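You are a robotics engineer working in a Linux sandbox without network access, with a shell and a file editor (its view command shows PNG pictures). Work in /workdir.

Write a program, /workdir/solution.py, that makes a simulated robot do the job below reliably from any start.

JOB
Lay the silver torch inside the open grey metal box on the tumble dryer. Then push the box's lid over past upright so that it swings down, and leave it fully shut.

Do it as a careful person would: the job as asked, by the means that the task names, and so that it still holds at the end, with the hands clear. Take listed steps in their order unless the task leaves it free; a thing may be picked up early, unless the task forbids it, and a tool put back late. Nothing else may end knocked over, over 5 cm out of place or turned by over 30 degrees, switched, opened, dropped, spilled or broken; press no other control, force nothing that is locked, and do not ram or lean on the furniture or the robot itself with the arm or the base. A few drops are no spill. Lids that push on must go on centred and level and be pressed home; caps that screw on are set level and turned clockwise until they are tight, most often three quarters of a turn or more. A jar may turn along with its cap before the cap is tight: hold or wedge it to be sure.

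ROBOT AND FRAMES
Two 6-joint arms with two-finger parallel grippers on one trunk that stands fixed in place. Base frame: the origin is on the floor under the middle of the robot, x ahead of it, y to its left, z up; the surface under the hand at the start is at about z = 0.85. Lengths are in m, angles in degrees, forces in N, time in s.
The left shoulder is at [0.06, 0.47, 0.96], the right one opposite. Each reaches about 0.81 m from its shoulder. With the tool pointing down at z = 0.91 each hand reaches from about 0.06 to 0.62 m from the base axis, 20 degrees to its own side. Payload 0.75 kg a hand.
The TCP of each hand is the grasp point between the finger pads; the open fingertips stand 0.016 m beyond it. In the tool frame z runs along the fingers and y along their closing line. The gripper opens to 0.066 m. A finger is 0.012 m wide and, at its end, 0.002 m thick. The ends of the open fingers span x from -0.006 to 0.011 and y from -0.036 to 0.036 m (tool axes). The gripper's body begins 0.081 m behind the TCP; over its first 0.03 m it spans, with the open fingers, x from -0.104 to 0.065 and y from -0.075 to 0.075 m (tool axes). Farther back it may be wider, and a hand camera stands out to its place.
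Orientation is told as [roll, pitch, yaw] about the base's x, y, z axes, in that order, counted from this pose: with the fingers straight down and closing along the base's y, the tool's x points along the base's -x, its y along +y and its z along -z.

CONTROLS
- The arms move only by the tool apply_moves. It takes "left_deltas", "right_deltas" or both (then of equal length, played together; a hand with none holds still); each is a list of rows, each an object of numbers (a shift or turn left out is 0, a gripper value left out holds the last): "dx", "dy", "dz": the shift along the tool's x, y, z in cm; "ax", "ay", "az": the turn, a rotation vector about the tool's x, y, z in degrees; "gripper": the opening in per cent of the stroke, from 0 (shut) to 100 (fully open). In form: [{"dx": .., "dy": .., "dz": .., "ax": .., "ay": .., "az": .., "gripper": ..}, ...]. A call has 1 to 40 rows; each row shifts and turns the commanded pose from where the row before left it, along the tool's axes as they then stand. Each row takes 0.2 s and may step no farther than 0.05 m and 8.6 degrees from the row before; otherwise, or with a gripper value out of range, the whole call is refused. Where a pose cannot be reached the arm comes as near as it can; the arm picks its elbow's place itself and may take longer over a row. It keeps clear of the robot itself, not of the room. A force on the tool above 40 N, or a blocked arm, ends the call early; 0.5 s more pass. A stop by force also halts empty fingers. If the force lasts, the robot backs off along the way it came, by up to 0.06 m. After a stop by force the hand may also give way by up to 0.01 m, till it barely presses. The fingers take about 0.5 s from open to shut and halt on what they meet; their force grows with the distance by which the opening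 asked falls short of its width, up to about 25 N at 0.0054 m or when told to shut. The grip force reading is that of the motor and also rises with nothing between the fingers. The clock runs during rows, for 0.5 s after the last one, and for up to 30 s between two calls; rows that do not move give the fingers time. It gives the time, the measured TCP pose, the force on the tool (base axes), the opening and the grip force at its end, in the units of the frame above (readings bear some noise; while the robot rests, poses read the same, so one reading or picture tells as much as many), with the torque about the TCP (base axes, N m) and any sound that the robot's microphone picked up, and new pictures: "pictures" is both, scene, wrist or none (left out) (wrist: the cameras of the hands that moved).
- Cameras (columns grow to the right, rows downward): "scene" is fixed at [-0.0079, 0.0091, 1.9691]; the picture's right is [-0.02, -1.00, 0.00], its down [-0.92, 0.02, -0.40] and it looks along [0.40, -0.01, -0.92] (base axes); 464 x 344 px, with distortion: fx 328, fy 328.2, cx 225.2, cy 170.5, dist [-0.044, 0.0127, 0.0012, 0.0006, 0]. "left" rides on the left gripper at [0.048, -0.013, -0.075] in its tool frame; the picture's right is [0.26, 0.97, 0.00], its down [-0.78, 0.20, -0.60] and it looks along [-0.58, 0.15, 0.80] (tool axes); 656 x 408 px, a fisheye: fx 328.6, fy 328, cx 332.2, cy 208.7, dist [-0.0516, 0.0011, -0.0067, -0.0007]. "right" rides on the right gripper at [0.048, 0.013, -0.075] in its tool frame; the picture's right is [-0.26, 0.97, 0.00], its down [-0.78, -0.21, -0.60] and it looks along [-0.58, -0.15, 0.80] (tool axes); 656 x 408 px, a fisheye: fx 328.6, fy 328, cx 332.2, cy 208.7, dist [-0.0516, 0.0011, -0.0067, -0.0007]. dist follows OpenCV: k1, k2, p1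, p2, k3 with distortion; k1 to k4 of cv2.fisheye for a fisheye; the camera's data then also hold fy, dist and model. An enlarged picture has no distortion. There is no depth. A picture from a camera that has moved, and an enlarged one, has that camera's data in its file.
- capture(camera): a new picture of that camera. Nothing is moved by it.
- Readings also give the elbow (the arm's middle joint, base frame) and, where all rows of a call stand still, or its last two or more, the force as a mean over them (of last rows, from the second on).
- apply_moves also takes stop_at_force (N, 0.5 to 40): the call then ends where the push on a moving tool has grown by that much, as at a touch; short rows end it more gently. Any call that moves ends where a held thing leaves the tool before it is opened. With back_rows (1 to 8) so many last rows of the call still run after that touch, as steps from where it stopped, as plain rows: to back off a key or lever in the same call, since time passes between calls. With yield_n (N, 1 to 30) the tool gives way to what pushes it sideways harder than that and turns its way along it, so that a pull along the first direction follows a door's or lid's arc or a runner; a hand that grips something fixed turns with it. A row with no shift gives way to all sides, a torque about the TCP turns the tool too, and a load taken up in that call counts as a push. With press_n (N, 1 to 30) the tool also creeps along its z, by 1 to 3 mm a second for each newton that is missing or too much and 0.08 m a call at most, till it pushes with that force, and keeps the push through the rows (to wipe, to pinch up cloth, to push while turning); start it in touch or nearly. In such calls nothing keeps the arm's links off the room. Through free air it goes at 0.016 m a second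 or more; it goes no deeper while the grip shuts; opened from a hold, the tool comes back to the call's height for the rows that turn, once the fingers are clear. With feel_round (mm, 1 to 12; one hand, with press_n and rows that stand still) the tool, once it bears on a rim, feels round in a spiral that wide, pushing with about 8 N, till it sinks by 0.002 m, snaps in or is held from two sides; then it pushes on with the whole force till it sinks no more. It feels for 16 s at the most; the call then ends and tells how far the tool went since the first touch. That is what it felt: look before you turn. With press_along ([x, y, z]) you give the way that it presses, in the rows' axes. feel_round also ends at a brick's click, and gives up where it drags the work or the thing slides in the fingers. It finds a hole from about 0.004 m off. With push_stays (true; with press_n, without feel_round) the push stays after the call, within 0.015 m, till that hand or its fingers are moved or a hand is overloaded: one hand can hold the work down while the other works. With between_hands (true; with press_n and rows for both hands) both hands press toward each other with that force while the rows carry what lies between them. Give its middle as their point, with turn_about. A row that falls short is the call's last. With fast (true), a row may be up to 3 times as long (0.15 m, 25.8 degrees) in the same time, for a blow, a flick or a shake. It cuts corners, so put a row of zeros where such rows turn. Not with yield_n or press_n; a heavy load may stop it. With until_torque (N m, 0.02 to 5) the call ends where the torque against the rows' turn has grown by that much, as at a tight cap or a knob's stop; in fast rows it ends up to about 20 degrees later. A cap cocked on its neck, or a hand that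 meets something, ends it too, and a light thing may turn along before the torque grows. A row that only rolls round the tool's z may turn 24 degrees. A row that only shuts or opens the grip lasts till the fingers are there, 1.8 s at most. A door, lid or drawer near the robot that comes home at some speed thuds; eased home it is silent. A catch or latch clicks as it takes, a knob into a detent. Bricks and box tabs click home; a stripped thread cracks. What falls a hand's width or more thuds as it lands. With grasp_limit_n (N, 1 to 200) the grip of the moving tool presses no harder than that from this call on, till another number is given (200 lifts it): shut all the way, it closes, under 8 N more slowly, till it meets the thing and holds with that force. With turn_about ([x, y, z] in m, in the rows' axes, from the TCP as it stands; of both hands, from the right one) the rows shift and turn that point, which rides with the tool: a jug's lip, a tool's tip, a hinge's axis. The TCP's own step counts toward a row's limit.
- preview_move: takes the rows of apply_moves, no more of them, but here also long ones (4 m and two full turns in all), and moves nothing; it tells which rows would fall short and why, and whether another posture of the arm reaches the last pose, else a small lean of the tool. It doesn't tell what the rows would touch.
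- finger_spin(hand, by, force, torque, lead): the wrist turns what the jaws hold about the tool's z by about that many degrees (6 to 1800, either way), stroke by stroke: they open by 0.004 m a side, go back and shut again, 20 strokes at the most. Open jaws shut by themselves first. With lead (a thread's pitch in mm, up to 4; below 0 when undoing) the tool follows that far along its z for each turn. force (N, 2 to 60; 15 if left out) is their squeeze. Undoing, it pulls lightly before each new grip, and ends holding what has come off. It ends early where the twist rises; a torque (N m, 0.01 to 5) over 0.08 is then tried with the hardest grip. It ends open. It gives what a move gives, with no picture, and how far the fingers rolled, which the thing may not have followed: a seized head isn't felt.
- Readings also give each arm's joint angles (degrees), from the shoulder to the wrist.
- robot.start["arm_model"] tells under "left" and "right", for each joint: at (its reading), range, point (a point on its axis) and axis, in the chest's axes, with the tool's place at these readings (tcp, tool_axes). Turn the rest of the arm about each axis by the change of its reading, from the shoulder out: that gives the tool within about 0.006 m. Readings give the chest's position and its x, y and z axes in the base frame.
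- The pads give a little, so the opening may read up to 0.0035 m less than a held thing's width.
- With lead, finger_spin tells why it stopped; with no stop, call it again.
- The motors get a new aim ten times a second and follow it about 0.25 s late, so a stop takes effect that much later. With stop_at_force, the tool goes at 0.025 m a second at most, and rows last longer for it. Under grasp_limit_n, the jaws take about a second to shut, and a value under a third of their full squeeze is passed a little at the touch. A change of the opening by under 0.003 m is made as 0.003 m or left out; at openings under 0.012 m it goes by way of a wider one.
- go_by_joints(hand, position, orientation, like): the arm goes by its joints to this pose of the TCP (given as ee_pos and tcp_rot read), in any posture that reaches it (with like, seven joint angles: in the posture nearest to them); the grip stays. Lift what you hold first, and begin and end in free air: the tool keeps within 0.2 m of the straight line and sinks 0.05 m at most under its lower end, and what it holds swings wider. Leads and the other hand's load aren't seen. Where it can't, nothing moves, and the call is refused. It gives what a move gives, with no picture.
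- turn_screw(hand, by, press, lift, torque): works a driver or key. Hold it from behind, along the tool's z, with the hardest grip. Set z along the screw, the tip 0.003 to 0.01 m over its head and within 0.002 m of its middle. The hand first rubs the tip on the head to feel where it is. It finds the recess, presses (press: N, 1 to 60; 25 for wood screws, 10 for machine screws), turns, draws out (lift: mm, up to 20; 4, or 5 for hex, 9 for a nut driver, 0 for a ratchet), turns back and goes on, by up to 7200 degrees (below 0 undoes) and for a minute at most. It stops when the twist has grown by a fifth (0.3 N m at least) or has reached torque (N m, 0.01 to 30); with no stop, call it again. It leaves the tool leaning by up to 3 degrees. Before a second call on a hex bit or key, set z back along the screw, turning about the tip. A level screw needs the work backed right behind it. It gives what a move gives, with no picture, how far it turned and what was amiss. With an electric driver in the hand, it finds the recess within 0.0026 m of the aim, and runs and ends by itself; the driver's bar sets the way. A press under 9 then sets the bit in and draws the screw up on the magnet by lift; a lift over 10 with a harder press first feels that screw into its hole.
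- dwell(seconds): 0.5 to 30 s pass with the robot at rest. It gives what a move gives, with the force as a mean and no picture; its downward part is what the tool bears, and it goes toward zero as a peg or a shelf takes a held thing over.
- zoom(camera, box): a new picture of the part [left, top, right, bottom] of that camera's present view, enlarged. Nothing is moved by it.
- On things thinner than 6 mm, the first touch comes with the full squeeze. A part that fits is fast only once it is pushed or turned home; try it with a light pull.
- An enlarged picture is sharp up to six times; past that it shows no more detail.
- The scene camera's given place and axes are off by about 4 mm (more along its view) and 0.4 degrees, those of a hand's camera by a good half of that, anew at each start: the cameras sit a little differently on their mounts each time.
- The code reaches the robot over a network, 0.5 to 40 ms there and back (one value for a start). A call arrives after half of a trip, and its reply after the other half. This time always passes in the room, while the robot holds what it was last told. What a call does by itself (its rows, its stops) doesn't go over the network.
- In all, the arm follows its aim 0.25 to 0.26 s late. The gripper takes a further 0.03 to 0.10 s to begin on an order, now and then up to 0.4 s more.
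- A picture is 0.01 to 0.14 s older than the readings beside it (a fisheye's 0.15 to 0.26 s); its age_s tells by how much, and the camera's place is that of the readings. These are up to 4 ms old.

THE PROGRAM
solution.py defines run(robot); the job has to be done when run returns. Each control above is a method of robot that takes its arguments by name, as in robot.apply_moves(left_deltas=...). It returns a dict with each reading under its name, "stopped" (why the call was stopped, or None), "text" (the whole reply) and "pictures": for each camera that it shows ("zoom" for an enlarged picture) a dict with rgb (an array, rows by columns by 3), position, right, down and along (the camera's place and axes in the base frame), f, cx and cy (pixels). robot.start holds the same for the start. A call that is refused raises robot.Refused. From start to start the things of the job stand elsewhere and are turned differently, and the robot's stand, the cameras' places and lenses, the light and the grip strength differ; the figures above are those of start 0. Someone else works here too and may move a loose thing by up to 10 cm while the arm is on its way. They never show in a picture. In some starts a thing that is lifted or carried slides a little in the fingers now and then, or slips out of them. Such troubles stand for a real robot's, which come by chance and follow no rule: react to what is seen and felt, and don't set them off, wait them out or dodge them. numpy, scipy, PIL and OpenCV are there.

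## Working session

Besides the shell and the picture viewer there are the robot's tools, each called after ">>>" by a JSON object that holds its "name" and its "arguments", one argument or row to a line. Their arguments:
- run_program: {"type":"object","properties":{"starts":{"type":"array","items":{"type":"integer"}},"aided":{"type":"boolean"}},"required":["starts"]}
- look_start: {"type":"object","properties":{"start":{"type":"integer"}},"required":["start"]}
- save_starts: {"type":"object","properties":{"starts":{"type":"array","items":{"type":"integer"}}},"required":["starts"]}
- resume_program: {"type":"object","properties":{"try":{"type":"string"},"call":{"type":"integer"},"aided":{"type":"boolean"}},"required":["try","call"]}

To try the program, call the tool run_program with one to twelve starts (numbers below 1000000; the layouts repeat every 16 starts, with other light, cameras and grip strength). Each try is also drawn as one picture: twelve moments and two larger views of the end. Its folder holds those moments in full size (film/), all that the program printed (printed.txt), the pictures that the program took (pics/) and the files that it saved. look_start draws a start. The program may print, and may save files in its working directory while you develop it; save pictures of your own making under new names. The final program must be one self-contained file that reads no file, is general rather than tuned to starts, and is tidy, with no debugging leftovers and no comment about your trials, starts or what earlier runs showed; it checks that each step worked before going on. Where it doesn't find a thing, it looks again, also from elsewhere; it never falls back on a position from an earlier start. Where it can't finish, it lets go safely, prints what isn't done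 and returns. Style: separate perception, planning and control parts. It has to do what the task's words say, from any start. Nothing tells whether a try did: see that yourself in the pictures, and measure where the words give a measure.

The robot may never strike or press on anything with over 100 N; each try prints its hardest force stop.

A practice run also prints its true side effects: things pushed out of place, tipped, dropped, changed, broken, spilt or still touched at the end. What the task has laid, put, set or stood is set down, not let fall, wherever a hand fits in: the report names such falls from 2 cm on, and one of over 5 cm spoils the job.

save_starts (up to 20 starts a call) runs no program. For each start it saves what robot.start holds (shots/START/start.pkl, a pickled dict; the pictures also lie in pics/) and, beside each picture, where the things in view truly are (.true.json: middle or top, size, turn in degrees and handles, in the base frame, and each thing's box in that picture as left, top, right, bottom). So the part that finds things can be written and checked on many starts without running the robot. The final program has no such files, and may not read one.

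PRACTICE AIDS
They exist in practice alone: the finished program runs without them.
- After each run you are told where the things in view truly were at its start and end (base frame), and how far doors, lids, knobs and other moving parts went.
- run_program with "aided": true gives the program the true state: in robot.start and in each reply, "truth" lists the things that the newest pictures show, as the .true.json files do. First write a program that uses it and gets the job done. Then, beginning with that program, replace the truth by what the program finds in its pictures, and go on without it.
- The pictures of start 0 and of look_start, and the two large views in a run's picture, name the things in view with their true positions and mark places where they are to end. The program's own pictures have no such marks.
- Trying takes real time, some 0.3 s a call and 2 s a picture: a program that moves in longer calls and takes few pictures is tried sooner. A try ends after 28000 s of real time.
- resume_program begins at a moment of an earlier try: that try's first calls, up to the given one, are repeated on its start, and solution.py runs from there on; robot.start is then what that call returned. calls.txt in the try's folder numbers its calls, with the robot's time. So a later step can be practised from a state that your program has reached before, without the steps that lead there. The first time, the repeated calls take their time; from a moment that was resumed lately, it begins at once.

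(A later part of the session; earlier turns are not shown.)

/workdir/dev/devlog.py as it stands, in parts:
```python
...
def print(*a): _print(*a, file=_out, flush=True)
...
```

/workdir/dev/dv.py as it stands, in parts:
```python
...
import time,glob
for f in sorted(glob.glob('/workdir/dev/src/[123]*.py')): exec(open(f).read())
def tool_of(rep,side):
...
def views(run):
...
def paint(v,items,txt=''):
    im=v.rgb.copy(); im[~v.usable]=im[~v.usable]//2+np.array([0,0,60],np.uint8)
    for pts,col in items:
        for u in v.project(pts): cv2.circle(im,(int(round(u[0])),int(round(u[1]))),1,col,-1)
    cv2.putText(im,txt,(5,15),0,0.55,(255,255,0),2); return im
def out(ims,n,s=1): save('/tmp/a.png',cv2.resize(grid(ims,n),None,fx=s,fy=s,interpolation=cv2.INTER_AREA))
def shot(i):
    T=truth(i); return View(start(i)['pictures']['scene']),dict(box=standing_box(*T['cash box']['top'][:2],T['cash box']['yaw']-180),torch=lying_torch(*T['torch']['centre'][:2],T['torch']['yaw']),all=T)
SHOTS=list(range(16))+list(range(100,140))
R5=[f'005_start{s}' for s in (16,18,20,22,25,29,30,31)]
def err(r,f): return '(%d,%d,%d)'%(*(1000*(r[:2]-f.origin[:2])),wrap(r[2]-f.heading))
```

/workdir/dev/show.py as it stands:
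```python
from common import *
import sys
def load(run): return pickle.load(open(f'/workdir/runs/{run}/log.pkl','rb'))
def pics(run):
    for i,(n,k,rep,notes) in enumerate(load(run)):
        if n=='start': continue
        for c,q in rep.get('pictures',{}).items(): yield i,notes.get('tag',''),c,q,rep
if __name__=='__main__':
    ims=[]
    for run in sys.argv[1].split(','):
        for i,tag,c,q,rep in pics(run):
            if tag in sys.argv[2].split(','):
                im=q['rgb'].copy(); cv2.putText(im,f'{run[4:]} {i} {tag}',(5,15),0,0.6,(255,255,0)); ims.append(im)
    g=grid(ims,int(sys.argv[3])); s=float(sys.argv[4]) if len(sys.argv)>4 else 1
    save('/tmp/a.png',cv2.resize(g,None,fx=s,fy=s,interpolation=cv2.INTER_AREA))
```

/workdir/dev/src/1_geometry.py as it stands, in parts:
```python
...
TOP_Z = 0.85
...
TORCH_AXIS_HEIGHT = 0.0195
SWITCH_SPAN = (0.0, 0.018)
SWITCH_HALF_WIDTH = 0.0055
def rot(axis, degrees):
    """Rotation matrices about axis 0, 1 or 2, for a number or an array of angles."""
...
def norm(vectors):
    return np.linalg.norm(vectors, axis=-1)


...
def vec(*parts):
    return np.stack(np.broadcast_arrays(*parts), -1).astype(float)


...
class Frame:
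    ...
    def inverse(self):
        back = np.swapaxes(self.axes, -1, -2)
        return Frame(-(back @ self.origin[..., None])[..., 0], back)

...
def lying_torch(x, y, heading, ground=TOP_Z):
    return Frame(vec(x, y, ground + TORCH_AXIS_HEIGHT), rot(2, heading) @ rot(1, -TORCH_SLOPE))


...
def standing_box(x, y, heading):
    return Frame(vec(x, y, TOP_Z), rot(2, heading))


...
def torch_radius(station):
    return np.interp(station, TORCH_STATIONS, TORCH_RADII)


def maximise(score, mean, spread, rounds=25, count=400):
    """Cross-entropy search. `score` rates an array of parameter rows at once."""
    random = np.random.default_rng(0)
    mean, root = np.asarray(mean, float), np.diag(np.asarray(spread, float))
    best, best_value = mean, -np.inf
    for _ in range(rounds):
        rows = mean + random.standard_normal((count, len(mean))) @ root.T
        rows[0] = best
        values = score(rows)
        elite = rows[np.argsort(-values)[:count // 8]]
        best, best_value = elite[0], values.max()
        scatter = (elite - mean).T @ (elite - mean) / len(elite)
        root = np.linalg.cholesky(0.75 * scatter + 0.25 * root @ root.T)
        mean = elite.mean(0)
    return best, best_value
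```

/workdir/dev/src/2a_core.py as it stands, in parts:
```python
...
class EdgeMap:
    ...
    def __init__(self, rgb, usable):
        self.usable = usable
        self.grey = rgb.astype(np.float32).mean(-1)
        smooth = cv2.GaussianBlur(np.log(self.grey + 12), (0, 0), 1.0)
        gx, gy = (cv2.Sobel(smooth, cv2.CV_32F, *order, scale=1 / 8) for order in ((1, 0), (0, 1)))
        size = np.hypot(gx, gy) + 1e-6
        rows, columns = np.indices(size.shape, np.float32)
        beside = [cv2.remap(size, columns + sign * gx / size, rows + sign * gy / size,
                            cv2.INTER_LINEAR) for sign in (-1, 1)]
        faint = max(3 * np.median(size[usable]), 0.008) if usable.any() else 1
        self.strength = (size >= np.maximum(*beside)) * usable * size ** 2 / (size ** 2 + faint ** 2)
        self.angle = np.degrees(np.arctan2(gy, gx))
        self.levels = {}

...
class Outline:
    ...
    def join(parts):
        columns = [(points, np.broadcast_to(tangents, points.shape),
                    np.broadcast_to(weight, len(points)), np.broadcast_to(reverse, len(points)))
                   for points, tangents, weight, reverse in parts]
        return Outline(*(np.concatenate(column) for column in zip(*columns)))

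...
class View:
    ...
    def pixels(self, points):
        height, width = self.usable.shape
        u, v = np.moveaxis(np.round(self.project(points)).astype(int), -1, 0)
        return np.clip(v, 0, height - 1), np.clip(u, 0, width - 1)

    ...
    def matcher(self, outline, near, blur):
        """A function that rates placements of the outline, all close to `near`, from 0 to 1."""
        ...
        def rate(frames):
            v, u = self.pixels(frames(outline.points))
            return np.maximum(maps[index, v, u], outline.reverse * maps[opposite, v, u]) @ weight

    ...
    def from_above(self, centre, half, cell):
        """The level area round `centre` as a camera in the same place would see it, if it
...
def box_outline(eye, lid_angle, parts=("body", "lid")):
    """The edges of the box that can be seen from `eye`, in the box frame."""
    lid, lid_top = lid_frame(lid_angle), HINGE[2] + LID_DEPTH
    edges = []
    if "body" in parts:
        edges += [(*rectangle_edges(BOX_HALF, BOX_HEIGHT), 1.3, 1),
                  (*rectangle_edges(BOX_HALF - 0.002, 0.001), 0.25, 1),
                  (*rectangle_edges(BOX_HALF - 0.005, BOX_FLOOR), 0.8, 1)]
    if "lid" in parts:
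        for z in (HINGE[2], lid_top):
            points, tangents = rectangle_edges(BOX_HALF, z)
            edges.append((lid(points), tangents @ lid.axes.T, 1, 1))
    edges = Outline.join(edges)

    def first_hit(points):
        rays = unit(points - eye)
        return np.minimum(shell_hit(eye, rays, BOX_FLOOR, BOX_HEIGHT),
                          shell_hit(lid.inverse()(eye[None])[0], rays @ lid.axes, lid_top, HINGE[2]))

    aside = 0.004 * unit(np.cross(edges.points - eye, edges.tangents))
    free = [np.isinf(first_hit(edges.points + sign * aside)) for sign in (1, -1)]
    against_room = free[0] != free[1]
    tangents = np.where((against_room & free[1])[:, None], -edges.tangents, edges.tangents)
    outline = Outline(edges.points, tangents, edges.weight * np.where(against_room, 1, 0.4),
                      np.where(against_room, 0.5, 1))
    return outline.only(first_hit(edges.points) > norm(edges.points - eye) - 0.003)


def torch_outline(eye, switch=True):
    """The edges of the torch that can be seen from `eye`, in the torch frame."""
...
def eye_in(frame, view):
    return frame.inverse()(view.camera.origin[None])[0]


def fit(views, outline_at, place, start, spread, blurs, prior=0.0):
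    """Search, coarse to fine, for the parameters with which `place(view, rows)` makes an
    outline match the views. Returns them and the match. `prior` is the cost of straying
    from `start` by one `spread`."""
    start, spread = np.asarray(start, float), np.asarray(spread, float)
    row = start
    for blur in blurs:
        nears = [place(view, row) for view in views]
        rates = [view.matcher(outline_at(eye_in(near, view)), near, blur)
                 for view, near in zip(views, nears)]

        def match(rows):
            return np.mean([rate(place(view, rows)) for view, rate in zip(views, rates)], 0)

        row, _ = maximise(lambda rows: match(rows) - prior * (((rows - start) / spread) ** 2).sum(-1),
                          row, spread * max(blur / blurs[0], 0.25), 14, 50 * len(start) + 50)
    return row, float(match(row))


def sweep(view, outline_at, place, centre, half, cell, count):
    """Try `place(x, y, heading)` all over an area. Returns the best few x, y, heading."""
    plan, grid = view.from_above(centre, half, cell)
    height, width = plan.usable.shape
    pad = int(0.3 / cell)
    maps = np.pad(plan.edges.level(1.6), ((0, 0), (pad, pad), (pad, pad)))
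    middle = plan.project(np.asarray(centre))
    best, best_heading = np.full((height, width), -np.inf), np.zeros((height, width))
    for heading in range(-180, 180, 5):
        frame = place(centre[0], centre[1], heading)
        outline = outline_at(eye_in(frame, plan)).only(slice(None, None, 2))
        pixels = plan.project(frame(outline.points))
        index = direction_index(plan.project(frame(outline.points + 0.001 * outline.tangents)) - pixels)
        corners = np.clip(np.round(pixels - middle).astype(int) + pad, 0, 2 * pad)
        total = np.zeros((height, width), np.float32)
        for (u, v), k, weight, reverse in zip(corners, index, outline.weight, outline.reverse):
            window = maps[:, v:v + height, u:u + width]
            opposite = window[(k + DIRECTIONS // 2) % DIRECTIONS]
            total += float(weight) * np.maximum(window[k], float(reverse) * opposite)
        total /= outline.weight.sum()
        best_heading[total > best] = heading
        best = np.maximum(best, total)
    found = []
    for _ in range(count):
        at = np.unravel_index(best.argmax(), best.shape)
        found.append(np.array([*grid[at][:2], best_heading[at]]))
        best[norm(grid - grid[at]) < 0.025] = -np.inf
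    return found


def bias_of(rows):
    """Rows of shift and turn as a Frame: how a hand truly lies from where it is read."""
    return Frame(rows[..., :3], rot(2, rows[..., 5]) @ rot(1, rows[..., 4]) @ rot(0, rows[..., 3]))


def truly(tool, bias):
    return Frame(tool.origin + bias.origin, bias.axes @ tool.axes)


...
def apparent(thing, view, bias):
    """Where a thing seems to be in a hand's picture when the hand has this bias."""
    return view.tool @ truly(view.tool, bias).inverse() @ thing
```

View /tmp/a.png

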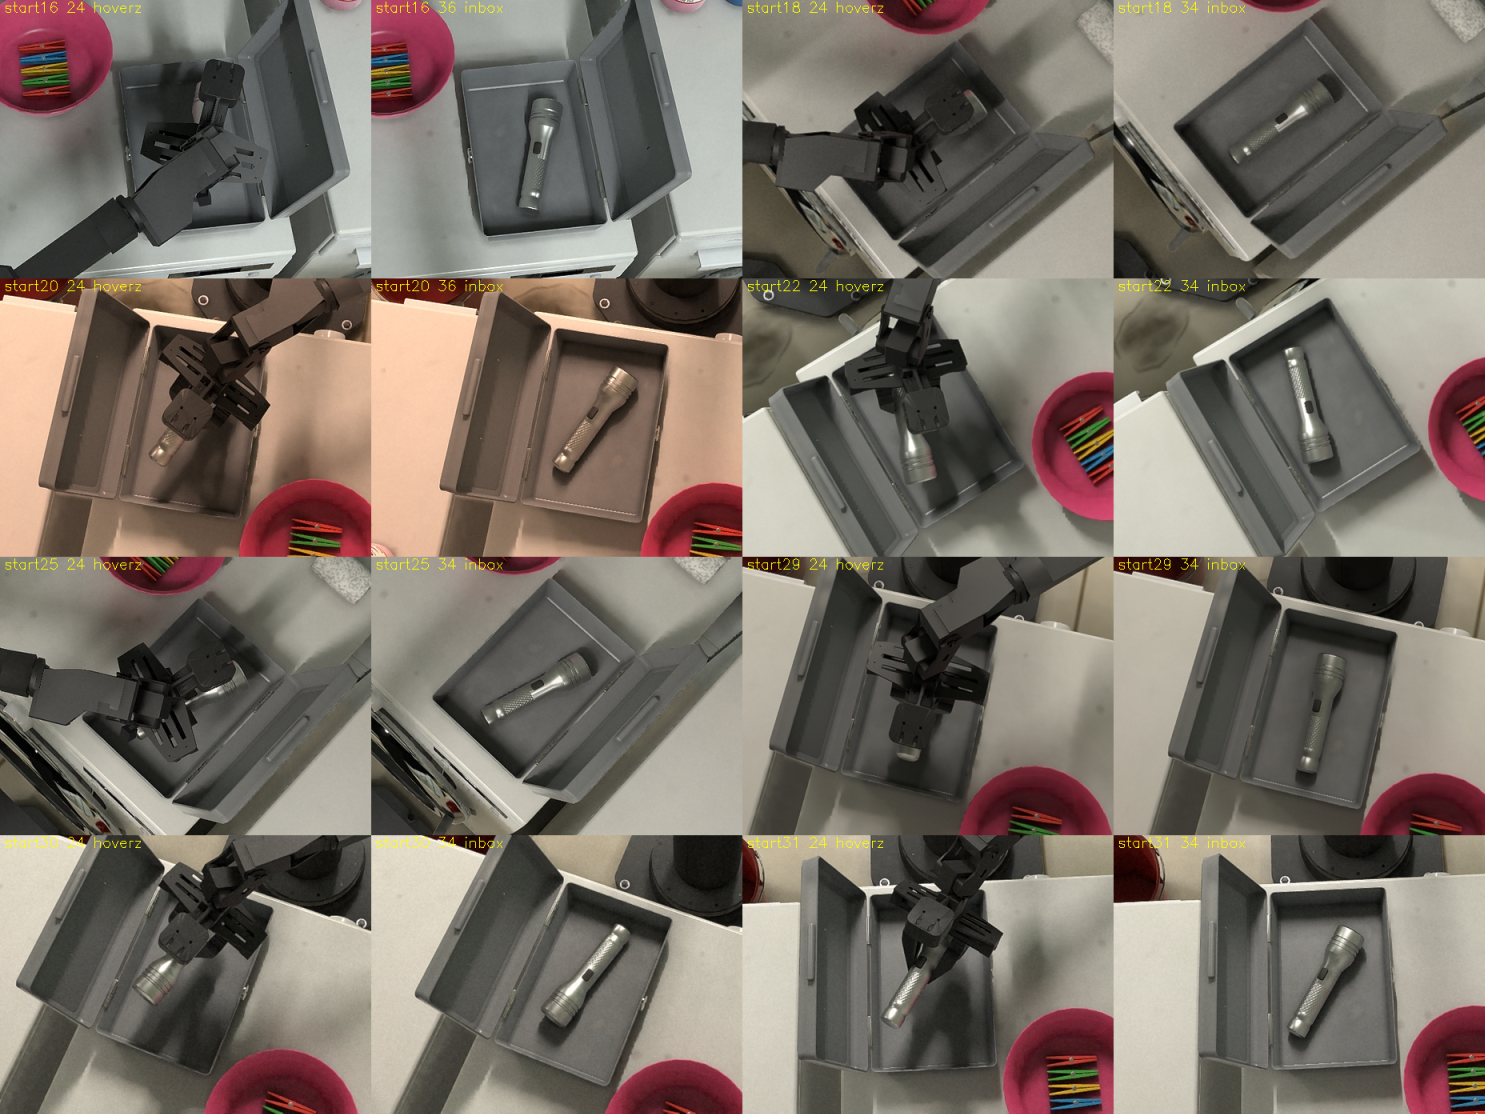

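```bash
cd /workdir/dev && python - <<'EOF'
s=open('src/2a_core.py').read()
s=s.replace('''        self.usable = usable
        self.grey = rgb.astype(np.float32).mean(-1)
        smooth = cv2.GaussianBlur(np.log(self.grey + 12), (0, 0), 1.0)
        gx, gy = (cv2.Sobel(smooth, cv2.CV_32F, *order, scale=1 / 8) for order in ((1, 0), (0, 1)))
        size = np.hypot(gx, gy) + 1e-6
''','''        self.light = cv2.GaussianBlur(np.log(rgb.astype(np.float32).mean(-1) + 12), (0, 0), 1.0)
        gx, gy = (cv2.Sobel(self.light, cv2.CV_32F, *order, scale=1 / 8) for order in ((1, 0), (0, 1)))
        size = np.hypot(gx, gy) + 1e-6
        self.detail = cv2.GaussianBlur(size ** 2 / (size ** 2 + 0.02 ** 2), (0, 0), 1.0)
''')
a=s.index('def fit('); b=s.index('def sweep(')
s=s[:a]+'''def fit(views, rater, place, start, spread, blurs, prior=0.0):
    """Search, coarse to fine, for the parameters with which `place(view, rows)` makes a
    thing match the views. Returns them and the match. `rater(view, near, blur)` gives the
    function that rates placements; `prior` is the cost of straying by one `spread`."""
    start, spread = np.asarray(start, float), np.asarray(spread, float)
    row = start
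    for blur in blurs:
        rates = [rater(view, place(view, row), blur) for view in views]

        def match(rows):
            return np.mean([rate(place(view, rows)) for view, rate in zip(views, rates)], 0)

        row, _ = maximise(lambda rows: match(rows) - prior * (((rows - start) / spread) ** 2).sum(-1),
                          row, spread * max(blur / blurs[0], 0.25), 14, 50 * len(start) + 50)
    return row, float(match(row))


'''+s[b:]
open('src/2a_core.py','w').write(s)
EOF
cat > src/2b_find.py <<'EOF'
def box_rater(lid_angle, parts=("body", "lid")):
    return lambda view, near, blur: view.matcher(
        box_outline(eye_in(near, view), lid_angle, parts), near, blur)


def patch(stations, offsets, z):
    return vec(np.reshape(stations, (-1, 1)), offsets, z).reshape(-1, 3)


def switch_contrast(view, torches):
    """How much darker the switch is than the metal before and behind it."""
    light = [view.edges.light[view.pixels(torches(patch(SWITCH[0] + shift + np.array([-0.005, 0, 0.005]),
                                                        (-0.003, 0.003), SWITCH[2])))].mean(-1)
             for shift in (0, -0.019, 0.019)]
    return np.clip(np.minimum(light[1], light[2]) - light[0], 0, 0.4)


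def surface_likeness(plan, torches):
    """High for an evenly lit strip that is full of detail and has plain ground on one side."""
    stations = np.linspace(-0.078, 0.078, 27)
    radii = torch_radius(stations)[:, None]
    body = plan.pixels(torches(patch(stations, radii * (-0.6, -0.2, 0.2, 0.6), 0)))
    detail, light = plan.edges.detail[body], plan.edges.light[body]
    thirds = detail.reshape(*detail.shape[:-1], 3, -1).mean(-1)
    uneven = np.abs(light - np.median(light, -1, keepdims=True)).mean(-1)
    beside = [plan.edges.detail[plan.pixels(torches(patch(stations, side * (radii + (0.01, 0.018, 0.026)), 0)))].mean(-1)
              for side in (-1, 1)]
    return 1.4 * thirds.min(-1) - np.minimum(*beside) - 2.2 * uneven


def torch_rater(surface_weight):
    def rater(view, near, blur):
        edges = view.matcher(torch_outline(eye_in(near, view)), near, blur)
        return lambda torches: (edges(torches) + 0.75 * switch_contrast(view, torches)
                                + (surface_weight and surface_weight * surface_likeness(view, torches)))
    return rater


def colourful(view):
    light = np.log(cv2.GaussianBlur(view.rgb.astype(np.float32), (0, 0), 1.0) + 10)
    tint = light - light.mean(-1, keepdims=True)
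    return np.ptp(tint - np.median(tint[view.usable], 0), axis=-1) > 0.55


def dark_spots(plan, grid, count):
    """Places that may be the switch: small, dark and with lighter grey all round."""
    light = plan.edges.light
    reach = round(0.015 / norm(grid[0, 0] - grid[0, 1]))
    around = []
    for angle in np.radians(np.arange(0, 360, 30)):
        ray = np.zeros((2 * reach + 1,) * 2, np.uint8)
        end = reach + np.round(reach * np.array([np.cos(angle), np.sin(angle)])).astype(int)
        around.append(cv2.dilate(light, cv2.line(ray, (reach, reach), tuple(end), 1)))
    depth = cv2.GaussianBlur(np.sort(around, 0)[:4].mean(0) - light, (0, 0), 2.0)
    depth *= plan.usable & (cv2.blur(colourful(plan).astype(np.float32), (reach, reach)) < 0.3)
    return [grid[at] for at in peaks(depth, grid, 0.015, count)]


def peaks(values, grid, apart, count):
    values = values.copy()
    for _ in range(count):
        at = np.unravel_index(values.argmax(), values.shape)
        yield at
        values[norm(grid - grid[at]) < apart] = -np.inf


def torch_candidates(view, centre, half, count):
    """What looks most like a lying torch in an area: (likeness, torch), the best first."""
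    plan, grid = view.from_above((*centre[:2], TOP_Z + TORCH_AXIS_HEIGHT + SWITCH[2]), half, 0.0015)
    if not plan.usable.any():
        return []
    headings, found = np.arange(-180, 180, 4.0), []
    for spot in dark_spots(plan, grid, count):
        rows = np.column_stack([(spot - rot(2, headings) @ SWITCH)[:, :2], headings])
        torches = lying_torch(*rows.T)
        best = (surface_likeness(plan, torches) + switch_contrast(plan, torches)).argmax()
        row, likeness = max((fit([plan], torch_rater(1.0), lambda _, rows: lying_torch(*rows.T),
                                 rows[index], (0.002, 0.002, 4), (2.0, 1.2))
                             for index in (best, best - len(rows) // 2)), key=lambda result: result[1])
        found.append((likeness, lying_torch(*row)))
    return sorted(found, key=lambda candidate: -candidate[0])


EOF
sed -i 's/^SWITCH_SPAN = (0.0, 0.018)/SWITCH = np.array([0.009, 0.0, 0.016])\nSWITCH_SPAN = (0.0, 0.018)/' src/1_geometry.py
cat > t7.py <<'EOF'
from dv import *
import sys
def cases():
    if sys.argv[1]=='a':
      for i in SHOTS: yield (i,*shot(i))
    else:
      for r in R5:
        for tag,v,T in views(r):
            if tag in('torch','inbox'): yield r[9:]+tag,v,T
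def e2(a,f): return err(np.array([*a.origin[:2],a.heading]),f)
for i,v,T in cases():
    t0=time.time()
    res=torch_candidates(v,(0.5,0.15),(0.3,0.45),12) if sys.argv[1]=='a' else torch_candidates(v,T['torch'].origin,(0.15,0.15),4)
    print(i,'%.2f'%res[0][0],e2(res[0][1],T['torch']),'%.2f'%res[1][0],end=' | ')
print(time.time()-t0)
EOF
(python t7.py a > /tmp/o1 2>&1 & python t7.py b > /tmp/o2 2>&1; wait; cat /tmp/o1 /tmp/o2)
```

```text
0 1.10 (-2,0,1) 0.44 | 1 1.23 (-5,-9,0) 0.61 | 2 1.26 (12,-4,0) 0.55 | 3 1.13 (-2,1,2) 0.59 | 4 0.87 (-4,5,0) 0.68 | 5 0.97 (-2,-4,0) 0.89 | 6 1.19 (-3,4,4) 0.51 | 7 1.16 (-12,3,0) 0.81 | 8 0.98 (-4,-8,0) 0.58 | 9 1.32 (-1,6,0) 0.65 | 10 0.92 (5,-12,175) 0.35 | 11 1.06 (-4,-5,0) 0.58 | 12 1.08 (-9,-1,-1) 0.55 | 13 1.05 (-3,-9,6) 0.46 | 14 1.17 (0,0,-3) 0.57 | 15 1.19 (-12,7,0) 0.49 | 100 0.84 (2,7,-177) 0.60 | 101 1.13 (9,-2,0) 0.74 | 102 1.13 (5,2,5) 0.72 | 103 1.25 (6,-1,0) 0.77 | 104 0.92 (10,0,-4) 0.81 | 105 1.22 (2,-3,0) 0.84 | 106 1.06 (2,-13,1) 0.50 | 107 1.01 (5,-12,5) 0.59 | 108 1.12 (-1,10,0) 0.61 | 109 1.10 (0,6,0) 1.00 | 110 1.15 (-8,3,-3) 0.51 | 111 1.09 (-4,-7,-1) 0.54 | 112 1.19 (9,1,0) 0.86 | 113 1.32 (-3,4,1) 0.78 | 114 1.32 (-3,7,1) 0.88 | 115 1.14 (-11,18,-176) 0.54 | 116 0.88 (-2,12,-176) 0.70 | 117 1.11 (3,-1,1) 0.50 | 118 1.09 (0,2,4) 0.92 | 119 1.31 (-5,-4,0) 1.05 | 120 0.90 (7,-1,-3) 0.67 | 121 1.26 (7,2,0) 0.72 | 122 0.96 (-4,-6,-5) 0.56 | 123 0.91 (0,-6,5) 0.53 | 124 1.12 (10,-10,-1) 0.66 | 125 1.07 (-4,-9,0) 0.62 | 126 1.12 (-10,0,-2) 0.59 | 127 1.08 (0,4,0) 0.61 | 128 0.60 (-103,-280,178) 0.55 | 129 1.35 (-9,10,0) 0.61 | 130 1.34 (0,-1,1) 0.85 | 131 1.22 (3,1,0) 0.60 | 132 0.99 (-3,2,0) 0.70 | 133 1.23 (0,-5,0) 0.84 | 134 1.19 (3,0,0) 0.89 | 135 1.22 (0,-1,-1) 0.99 | 136 0.98 (-81,-183,-140) 0.94 | 137 1.31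 (-7,-3,0) 0.86 | 138 1.05 (-7,10,2) 0.54 | 139 0.99 (9,0,-3) 0.57 | 4.082671642303467
16torch 1.22 (-5,-4,1) 0.73 | 16inbox 1.19 (4,-1,2) 0.45 | 18torch 1.30 (0,2,3) 0.54 | 18inbox 1.12 (-1,7,0) 0.22 | 20torch 0.98 (-5,8,0) 0.93 | 20inbox 1.06 (-2,5,6) 0.58 | 22torch 1.31 (-3,-1,4) 1.04 | 22inbox 1.23 (2,1,2) 1.23 | 25torch 1.37 (1,1,1) 0.56 | 25inbox 1.19 (3,8,5) 0.10 | 29torch 1.20 (2,-7,4) 0.94 | 29inbox 1.12 (3,-14,-2) 0.99 | 30torch 1.42 (-13,-3,0) 0.47 | 30inbox 1.04 (-9,0,2) 0.83 | 31torch 1.36 (1,-2,-1) 0.97 | 31inbox 1.12 (1,-1,1) 0.45 | 1.3599653244018555
```

```bash
cd /workdir/dev && cat > t8.py <<'EOF'
from dv import *
def e2(a,f): return err(np.array([*a.origin[:2],a.heading]),f)
def lidfit(v,box):
    res=[]
    for ang in (0,5,15,30,45,60,75,90,97,105,113):
        r,m=fit([v],box_rater(ang),lambda _,r:standing_box(*r.T),[*box.origin[:2],box.heading],(.003,.003,1),(2.5,1.2))
        res.append((m,ang,r))
    return res
for r in R5:
    print(r[9:],end=' ')
    for tag,v,T in views(r):
        if tag in('torch','inbox'):
            res=torch_candidates(v,T['torch'].origin,(0.15,0.15),4); t=res[0][1]
            row,m=fit([v],torch_rater(0),lambda _,r:lying_torch(*r.T),[*t.origin[:2],t.heading],(.003,.003,3),(2.5,1.5,1))
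            print(tag,e2(t,T['torch']),err(row,T['torch']),'%.2f'%m,end=' ')
        if tag=='box':
            b=T['box']; rs=[fit([v],box_rater(105),lambda _,r:standing_box(*r.T),[b.origin[0]+d,b.origin[1],b.heading],(.012,.012,3),(5,2.5,1.2)) for d in (-0.02,0,0.02)]
            print('box',*[err(a,b)+'%.2f'%m for a,m in rs],end=' '); box=standing_box(*max(rs,key=lambda x:x[1])[0])
        if tag=='hoverz':
            a,m=fit([v],box_rater(105),lambda _,r:standing_box(*r.T),[*box.origin[:2],box.heading],(.012,.012,3),(5,2.5,1.2)); print('hover',err(a,box),'%.2f'%m,end=' ')
        if tag in('shut','inbox'): print('\n   ',tag,' '.join('%d:%.2f'%(a,m) for m,a,_ in lidfit(v,box)),end=' ')
    print()
EOF
time python t8.py
```

```text
16 box (1,-4,0)0.43 (1,-4,0)0.43 (1,-4,0)0.43 torch (-5,-4,1) (0,-5,0) 0.72 hover (0,0,0) 0.34 inbox (4,-1,2) (3,-1,-3) 0.66 
    inbox 0:0.46 5:0.47 15:0.41 30:0.28 45:0.21 60:0.22 75:0.30 90:0.26 97:0.35 105:0.43 113:0.29 
    shut 0:0.46 5:0.47 15:0.43 30:0.28 45:0.23 60:0.24 75:0.35 90:0.37 97:0.28 105:0.24 113:0.22 
18 box (0,2,0)0.45 (0,2,0)0.45 (0,2,0)0.45 torch (0,2,3) (1,1,0) 0.67 hover (0,0,0) 0.39 inbox (-1,7,0) (-2,8,-1) 0.60 
    inbox 0:0.50 5:0.44 15:0.39 30:0.36 45:0.35 60:0.37 75:0.34 90:0.41 97:0.41 105:0.45 113:0.37 
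    shut 0:0.52 5:0.49 15:0.41 30:0.33 45:0.31 60:0.30 75:0.26 90:0.31 97:0.33 105:0.28 113:0.31 
20 box (-1,10,0)0.45 (-1,10,0)0.45 (-1,10,0)0.45 torch (-5,8,0) (-1,6,3) 0.62 hover (0,0,0) 0.38 inbox (-2,5,6) (-2,5,4) 0.57 
    inbox 0:0.52 5:0.41 15:0.42 30:0.24 45:0.31 60:0.30 75:0.35 90:0.35 97:0.40 105:0.44 113:0.36 
    shut 0:0.38 5:0.38 15:0.44 30:0.37 45:0.31 60:0.30 75:0.28 90:0.27 97:0.32 105:0.27 113:0.25 
22 box (0,-3,0)0.51 (0,-3,0)0.51 (0,-3,0)0.51 torch (-3,-1,4) (-2,-1,0) 0.64 hover (0,-2,0) 0.39 inbox (2,1,2) (0,2,1) 0.74 
    inbox 0:0.57 5:0.52 15:0.37 30:0.25 45:0.25 60:0.30 75:0.33 90:0.35 97:0.41 105:0.50 113:0.41 
    shut 0:0.45 5:0.39 15:0.37 30:0.28 45:0.22 60:0.22 75:0.25 90:0.30 97:0.30 105:0.34 113:0.30 
25 box (20,2,0)0.39 (20,2,0)0.39 (20,3,0)0.39 torch (1,1,1) (4,3,0) 0.69 hover (-16,0,0) 0.32 inbox (3,8,5) (2,7,-2) 0.66 
    inbox 0:0.38 5:0.32 15:0.41 30:0.34 45:0.27 60:0.31 75:0.32 90:0.44 97:0.43 105:0.39 113:0.45 
    shut 0:0.47 5:0.45 15:0.43 30:0.34 45:0.27 60:0.26 75:0.24 90:0.34 97:0.31 105:0.29 113:0.33 
29 box (3,-7,0)0.42 (3,-7,0)0.43 (3,-7,0)0.43 torch (2,-7,4) (1,-9,0) 0.66 hover (-1,0,0) 0.37 inbox (3,-14,-2) (3,-15,0) 0.59 
    inbox 0:0.43 5:0.40 15:0.41 30:0.29 45:0.31 60:0.30 75:0.34 90:0.36 97:0.37 105:0.42 113:0.34 
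    shut 0:0.49 5:0.40 15:0.37 30:0.29 45:0.27 60:0.26 75:0.21 90:0.27 97:0.27 105:0.24 113:0.23 
30 box (-8,-4,0)0.48 (-8,-4,0)0.48 (-8,-4,0)0.48 torch (-13,-3,0) (-12,-4,1) 0.60 hover (0,0,0) 0.39 inbox (-9,0,2) (-9,-1,2) 0.66 
    inbox 0:0.49 5:0.47 15:0.39 30:0.26 45:0.29 60:0.33 75:0.36 90:0.34 97:0.44 105:0.48 113:0.39 
    shut 0:0.55 5:0.50 15:0.43 30:0.29 45:0.30 60:0.29 75:0.28 90:0.32 97:0.30 105:0.31 113:0.34 
31 box (0,2,0)0.49 (0,2,0)0.49 (0,2,0)0.49 torch (1,-2,-1) (0,-3,0) 0.63 hover (0,-1,0) 0.38 inbox (1,-1,1) (1,0,0) 0.65 
    inbox 0:0.51 5:0.50 15:0.39 30:0.31 45:0.30 60:0.33 75:0.36 90:0.36 97:0.42 105:0.49 113:0.37 
    shut 0:0.55 5:0.47 15:0.42 30:0.30 45:0.26 60:0.27 75:0.28 90:0.28 97:0.26 105:0.31 113:0.29 
real	1m5.215s
user	1m4.165s
sys	0m1.048s
```

```bash
cd /workdir/dev && cat > t9.py <<'EOF'
from dv import *
ims=[]
for tag,v,T in views('005_start25'):
    if tag=='box':
        b=T['box']
        for d in (0.001,0.02):
            a,m=fit([v],box_rater(105),lambda _,r:standing_box(*r.T),[b.origin[0]+d,b.origin[1]+0.002,b.heading],(.002,.002,1),(1.5,1.2)); f=standing_box(*a)
            o=box_outline(eye_in(f,v),105)
            ims.append(paint(v,[(f(o.points[o.reverse<1]),(255,0,0)),(f(o.points[o.reverse==1]),(0,255,0))],err(a,b)+'%.2f'%m))
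        ims.append(v.rgb); ims.append(np.repeat((v.edges.strength*255).astype(np.uint8)[...,None],3,-1))
out(ims,2,1.5)
EOF
python t9.py
```

```text
(no output)
```

View /tmp/a.png

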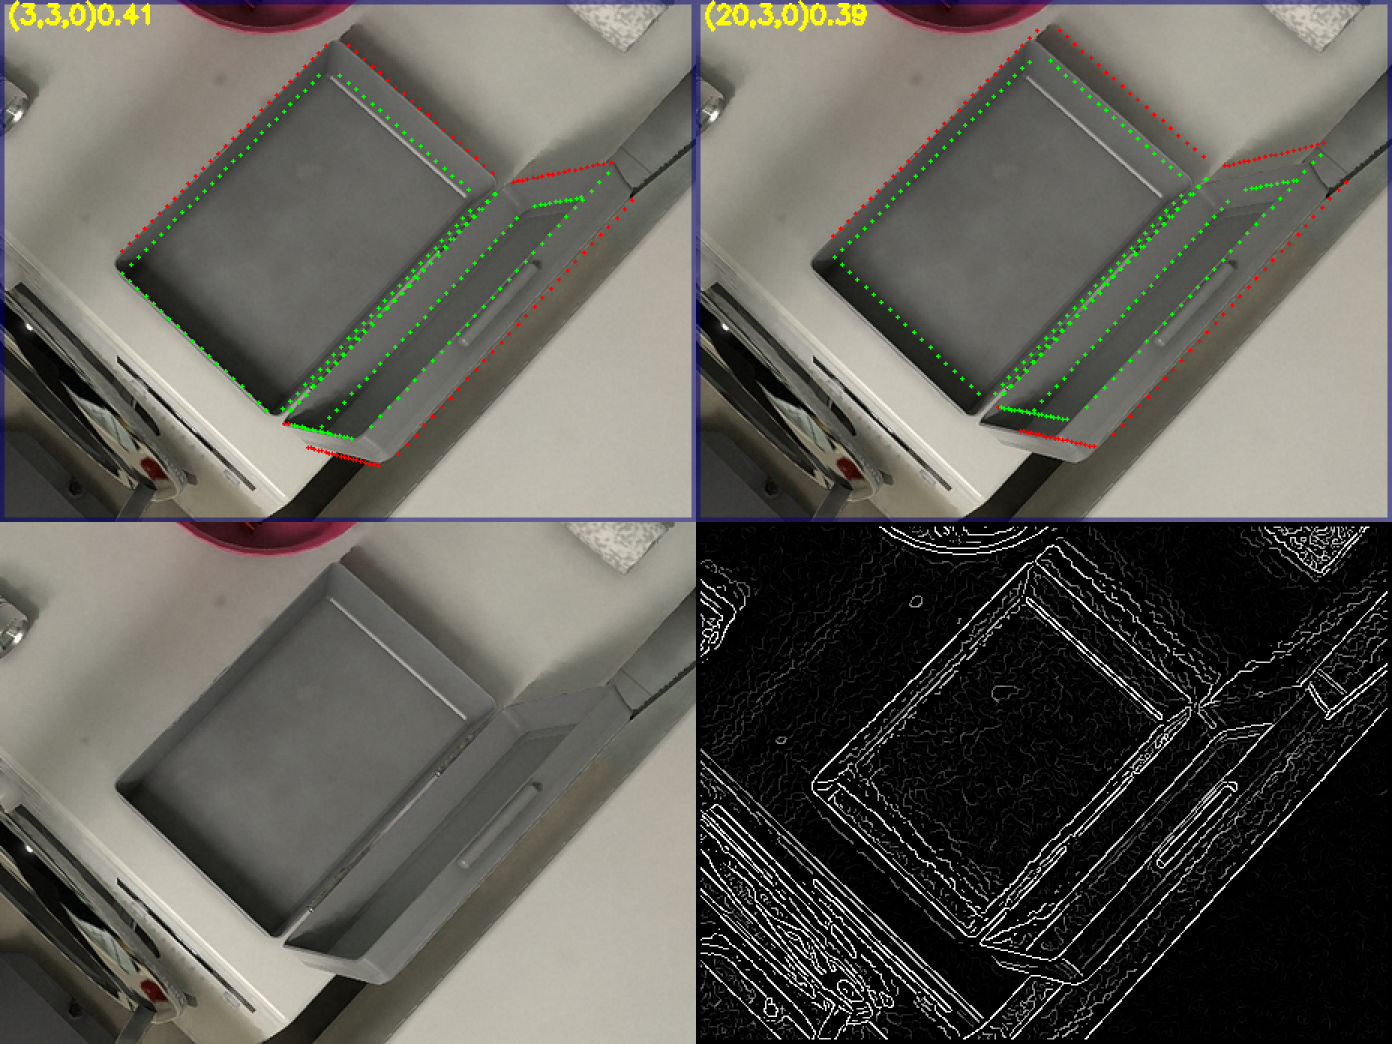

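```bash
cd /workdir/dev && cat > t10.py <<'EOF'
import sys
from common import *
from show import load,pics
import dv,glob
src=''.join(open(f).read() for f in sorted(glob.glob('/workdir/dev/src/[123]*.py')))
OLD='self.strength = (size >= np.maximum(*beside)) * usable * size ** 2 / (size ** 2 + faint ** 2)'
V={'base':[],
 'two':[(OLD,'self.strength = (size >= np.maximum(*beside)) * usable * (size ** 2 / (size ** 2 + faint ** 2)+size ** 2 / (size ** 2 + (5*faint) ** 2))/2')],
 'lin':[(OLD,'self.strength = (size >= np.maximum(*beside)) * usable * size / (size + 2*faint)')],
 'w':[('np.where(against_room, 1, 0.4)','np.where(against_room, 1, 0.7)')],
 'aside':[('aside = 0.004','aside = 0.01')],
}
V['lin+w']=V['lin']+V['w']; V['two+w']=V['two']+V['w']; V['lin+aside']=V['lin']+V['aside']
for name in sys.argv[1:]:
    s=src
    for a,b in V[name]: assert a in s; s=s.replace(a,b)
    exec(s,dv.__dict__); globals().update({k:v for k,v in dv.__dict__.items() if k[0]!='_'})
    def cases():
        for i in SHOTS: yield ('p',*shot(i))
        for r in R5:
            for tag,v,T in views(r):
                if tag in('box','wide','inbox','hoverz'): yield 'z',v,T
    M={'p':[],'z':[]}
    g=np.arange(-0.04,0.0401,0.001); X,Y=np.meshgrid(g,g,indexing='ij')
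    for k,v,T in cases():
        b=T['box']; rate=box_rater(105)(v,b,1.2)
        S=rate(standing_box(b.origin[0]+X.ravel(),b.origin[1]+Y.ravel(),np.full(X.size,b.heading))).reshape(X.shape)
        at=np.unravel_index(S.argmax(),S.shape); far=np.hypot(X-X[at],Y-Y[at])>0.011
        M[k].append((S[at]/S[far].max(),X[at],Y[at],S[at]))
    for k in M:
        A=np.array(M[k]); print(name,k,'ratio',np.round(np.percentile(A[:,0],[0,5,20,50]),2),'out',(np.abs(A[:,1:3]).max(1)>0.0145).sum(),'score',np.round(np.percentile(A[:,3],[0,50]),2))
EOF
(python t10.py base two lin w > /tmp/o1 2>&1 & python t10.py aside lin+w two+w lin+aside > /tmp/o2 2>&1; wait; cat /tmp/o1 /tmp/o2)
```

```text
base p ratio [1.01 1.02 1.16 1.28] out 4 score [0.35 0.44]
base z ratio [1.05 1.06 1.16 1.28] out 0 score [0.31 0.42]
two p ratio [1.01 1.02 1.19 1.36] out 4 score [0.25 0.35]
two z ratio [1.08 1.11 1.19 1.34] out 0 score [0.25 0.36]
lin p ratio [1.   1.02 1.18 1.33] out 3 score [0.26 0.35]
lin z ratio [1.08 1.1  1.18 1.32] out 0 score [0.25 0.35]
w p ratio [1.01 1.04 1.18 1.24] out 0 score [0.36 0.44]
w z ratio [1.1  1.12 1.19 1.25] out 0 score [0.32 0.42]
aside p ratio [1.   1.03 1.2  1.28] out 4 score [0.34 0.41]
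aside z ratio [1.06 1.11 1.19 1.33] out 0 score [0.29 0.4 ]
lin+w p ratio [1.03 1.06 1.21 1.27] out 0 score [0.27 0.35]
lin+w z ratio [1.14 1.15 1.22 1.28] out 0 score [0.26 0.35]
two+w p ratio [1.04 1.07 1.2  1.28] out 0 score [0.26 0.34]
two+w z ratio [1.16 1.17 1.23 1.3 ] out 0 score [0.26 0.35]
lin+aside p ratio [1.01 1.02 1.23 1.32] out 3 score [0.26 0.33]
lin+aside z ratio [1.08 1.13 1.21 1.36] out 0 score [0.24 0.33]
```

```bash
cd /workdir/dev && python - <<'EOF'
s=open('src/2a_core.py').read()
s=s.replace('usable * size ** 2 / (size ** 2 + faint ** 2)','usable * size / (size + 2 * faint)').replace('np.where(against_room, 1, 0.4)','np.where(against_room, 1, 0.75)')
open('src/2a_core.py','w').write(s)
s=open('src/1_geometry.py').read()
s=s.replace('''    for _ in range(rounds):
        rows = mean + random.standard_normal((count, len(mean))) @ root.T
''','''    for tries in [8 * count] + [count] * rounds:
        rows = mean + random.standard_normal((tries, len(mean))) @ root.T
''')
open('src/1_geometry.py','w').write(s)
EOF
cat > t11.py <<'EOF'
from dv import *
import sys
SP=(.008,.008,.008,3,3,3)
def fb(r): return '[%d %d %d|%.1f %.1f %.1f]'%(*(1000*r[:3]),*r[3:])
ims=[]
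for r in R5+['004_start1','004_start11']:
    V={tag:(v,T) for tag,v,T in views(r)}
    print(r[9:],end=' ')
    if 'cal1' in V:
      box=V['cal1'][1]['box']
      for tags in (['cal1'],['cal2'],['cal1','cal2']):
        row,m=fit([V[t][0] for t in tags],box_rater(105),lambda v,r:apparent(box,v,bias_of(r)),np.zeros(6),SP,(16,8,4,2),0.002)
        print(fb(row),'%.2f'%m,end=' ')
      for t in tags:
        v=V[t][0]; f=apparent(box,v,bias_of(row)); ims.append(paint(v,[(f(box_outline(eye_in(f,v),105).points),(0,255,0))],r[9:]+' %.2f'%m))
    print()
out(ims,4,0.6)
EOF
time python t11.py
```

```text
16 [0 0 6|1.7 -2.5 -1.6] 0.42 [0 -2 7|1.7 -2.2 -1.4] 0.40 [0 -2 7|2.0 -2.1 -1.2] 0.40 
18 [-3 -7 8|-0.3 -3.5 -3.9] 0.47 [-3 -12 10|0.7 -2.9 -3.0] 0.43 [-3 -10 9|0.5 -3.3 -3.4] 0.44 
20 [-1 1 0|0.6 2.8 3.1] 0.40 [2 9 2|0.3 3.3 1.4] 0.42 [2 9 2|0.3 3.3 1.6] 0.42 
22 [-6 -9 7|-3.1 -0.7 -0.4] 0.47 [-6 -11 6|-2.3 -1.2 0.0] 0.45 [-6 -9 6|-3.1 -1.1 -0.3] 0.45 
25 [-1 -1 7|1.1 -1.6 -1.5] 0.44 [-2 -2 6|1.3 -1.9 -1.3] 0.43 [-2 -1 6|1.2 -1.9 -1.4] 0.43 
29 [-3 0 3|0.2 -1.7 -1.6] 0.49 [-2 -6 5|1.9 -1.1 -0.8] 0.46 [-2 -3 3|1.0 -1.7 -1.4] 0.46 
30 [-4 9 -3|-1.9 3.3 0.7] 0.45 [-2 6 -1|-2.3 3.2 1.2] 0.42 [-5 6 -1|-1.8 3.4 1.5] 0.40 
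31 [-9 -7 -4|-1.0 -0.2 1.3] 0.46 [-7 0 2|-0.7 0.7 -0.4] 0.45 [-7 1 1|-1.2 1.1 -0.5] 0.46 
1 
11 
real	0m43.860s
user	0m51.680s
sys	0m1.492s
```

View /tmp/a.png

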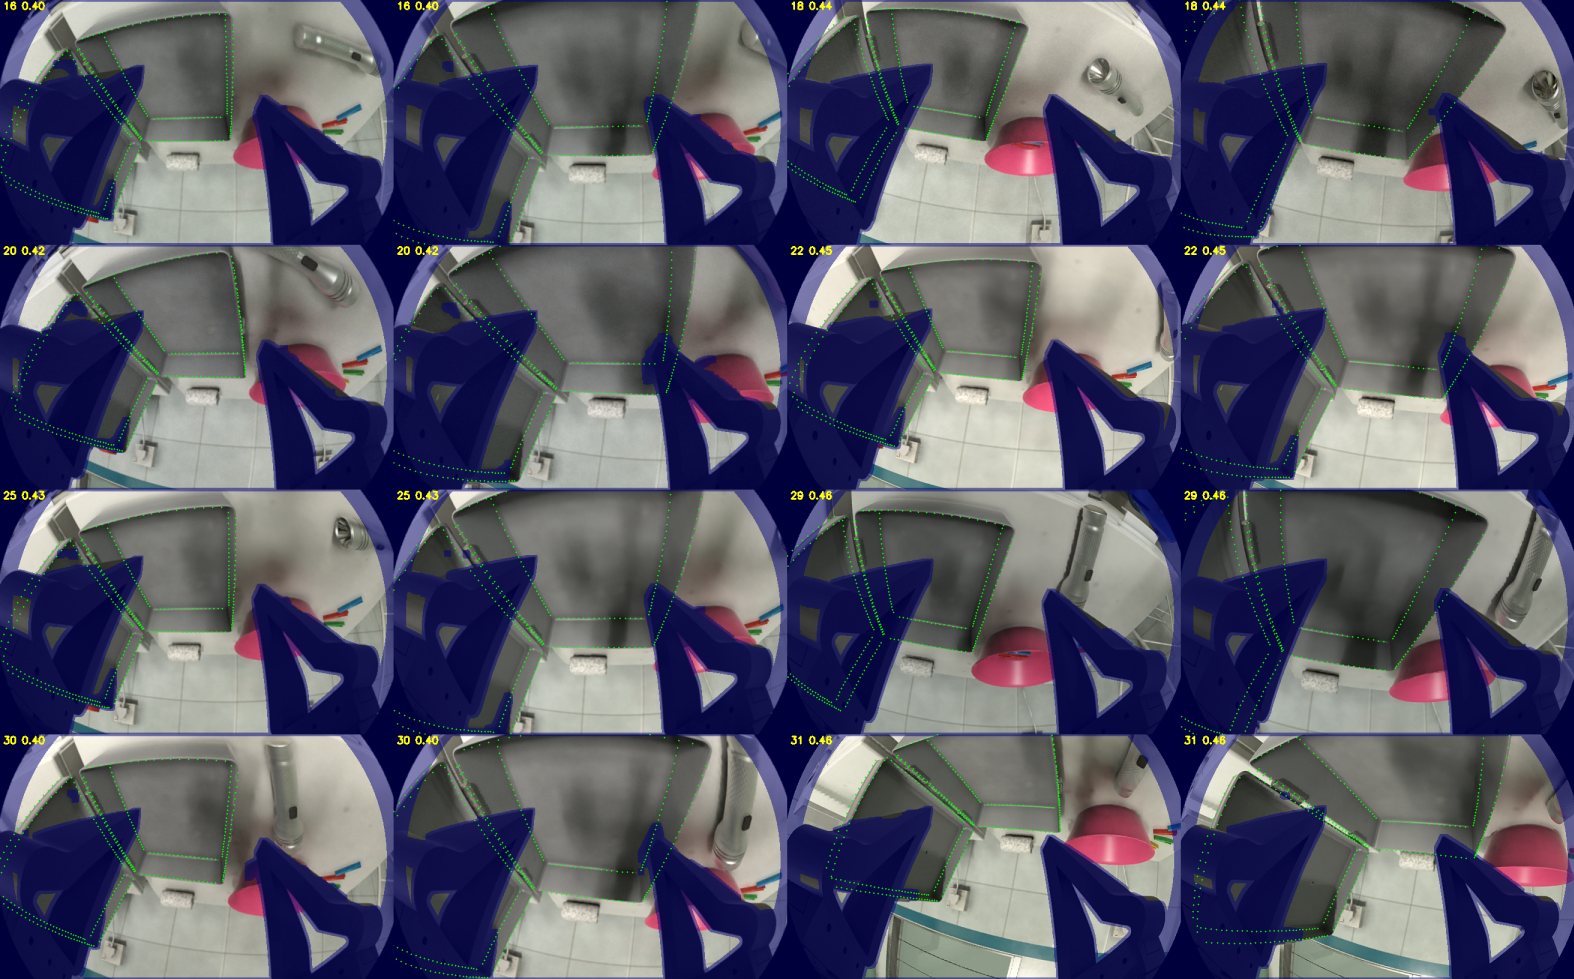

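```bash
cd /workdir/dev && cat > t12.py <<'EOF'
from dv import *
import sys
SP=(.008,.008,.008,3,3,3)
def fb(r): return '[%d %d %d|%.1f %.1f %.1f]'%(*(1000*r[:3]),*r[3:])
ims=[]
for r in R5+['004_start1','004_start11']:
    V={tag:(v,T) for tag,v,T in views(r)}
    print(r[9:],end=' ')
    if 'look' in V:
      t=V['look'][1]['torch']; t=lying_torch(*t.origin[:2],t.heading)
      for tags in (['look'],['pre'],['look','pre']):
        row,m=fit([V[t][0] for t in tags],torch_rater(0),lambda v,r:apparent(t,v,bias_of(r)),np.zeros(6),SP,(12,6,3,2),0.004)
        print(fb(row),'%.2f'%m,end=' ')
      for tg in tags:
        v=V[tg][0]; f=apparent(t,v,bias_of(row)); ims.append(paint(v,[(f(torch_outline(eye_in(f,v)).points),(0,255,0))],r[9:]+' %.2f'%m))
      g,Tg=V['grip']; tool=truly(g.tool,bias_of(row)); print('lat',np.round(1000*(tool.inverse()(Tg['torch'].origin[None])[0][1])),end='')
    print()
out(ims,4,0.6)
EOF
time python t12.py
```

```text
16 [8 -3 9|2.2 1.2 -2.0] 0.73 [7 -2 8|1.8 1.9 -2.1] 0.75 [6 -5 8|2.8 0.5 -2.4] 0.73 lat 4.0
18 [-10 0 2|1.4 -4.0 0.8] 0.68 [-12 2 5|2.5 -7.3 0.3] 0.71 [-10 1 3|1.8 -4.0 0.9] 0.67 lat 8.0
20 [15 0 7|-0.0 9.5 -2.6] 0.69 [0 6 10|-3.0 1.1 -0.4] 0.62 [6 3 11|-2.1 2.3 -4.5] 0.61 lat -3.0
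22 [8 -15 -1|3.1 0.4 1.6] 0.70 [1 -11 3|2.8 2.2 -0.9] 0.71 [-2 -6 3|-2.0 -2.1 -1.4] 0.65 lat 2.0
25 [-5 0 2|0.6 -0.9 2.1] 0.67 [-7 0 3|1.3 -3.2 1.8] 0.67 [-6 0 4|1.3 -1.2 2.0] 0.66 lat 4.0
29 [6 -2 7|4.5 -0.1 -2.2] 0.76 [5 0 4|4.6 1.0 -2.6] 0.76 [5 4 6|0.6 -1.1 -2.8] 0.72 lat 3.0
30 [3 -11 -5|6.7 4.5 4.6] 0.68 [1 -4 -4|7.8 4.7 5.4] 0.65 [-1 0 -1|-0.7 3.7 3.2] 0.52 lat 6.0
31 [-10 2 0|-2.8 0.3 -0.7] 0.64 [-7 -1 -1|-0.1 0.9 -0.4] 0.63 [-6 0 -1|-1.2 0.5 -0.6] 0.62 lat 3.0
1 [-5 5 4|-8.5 -5.4 5.1] 0.71 [-3 4 7|-9.4 -7.9 5.6] 0.75 [0 -1 5|-2.7 -1.9 6.9] 0.64 lat 1.0
11 [-6 10 8|-3.7 0.9 -1.7] 0.65 [-3 -1 2|1.3 -0.9 1.5] 0.59 [0 5 3|-0.9 0.1 -2.1] 0.56 lat -6.0
real	0m40.740s
user	0m40.325s
sys	0m0.558s
```

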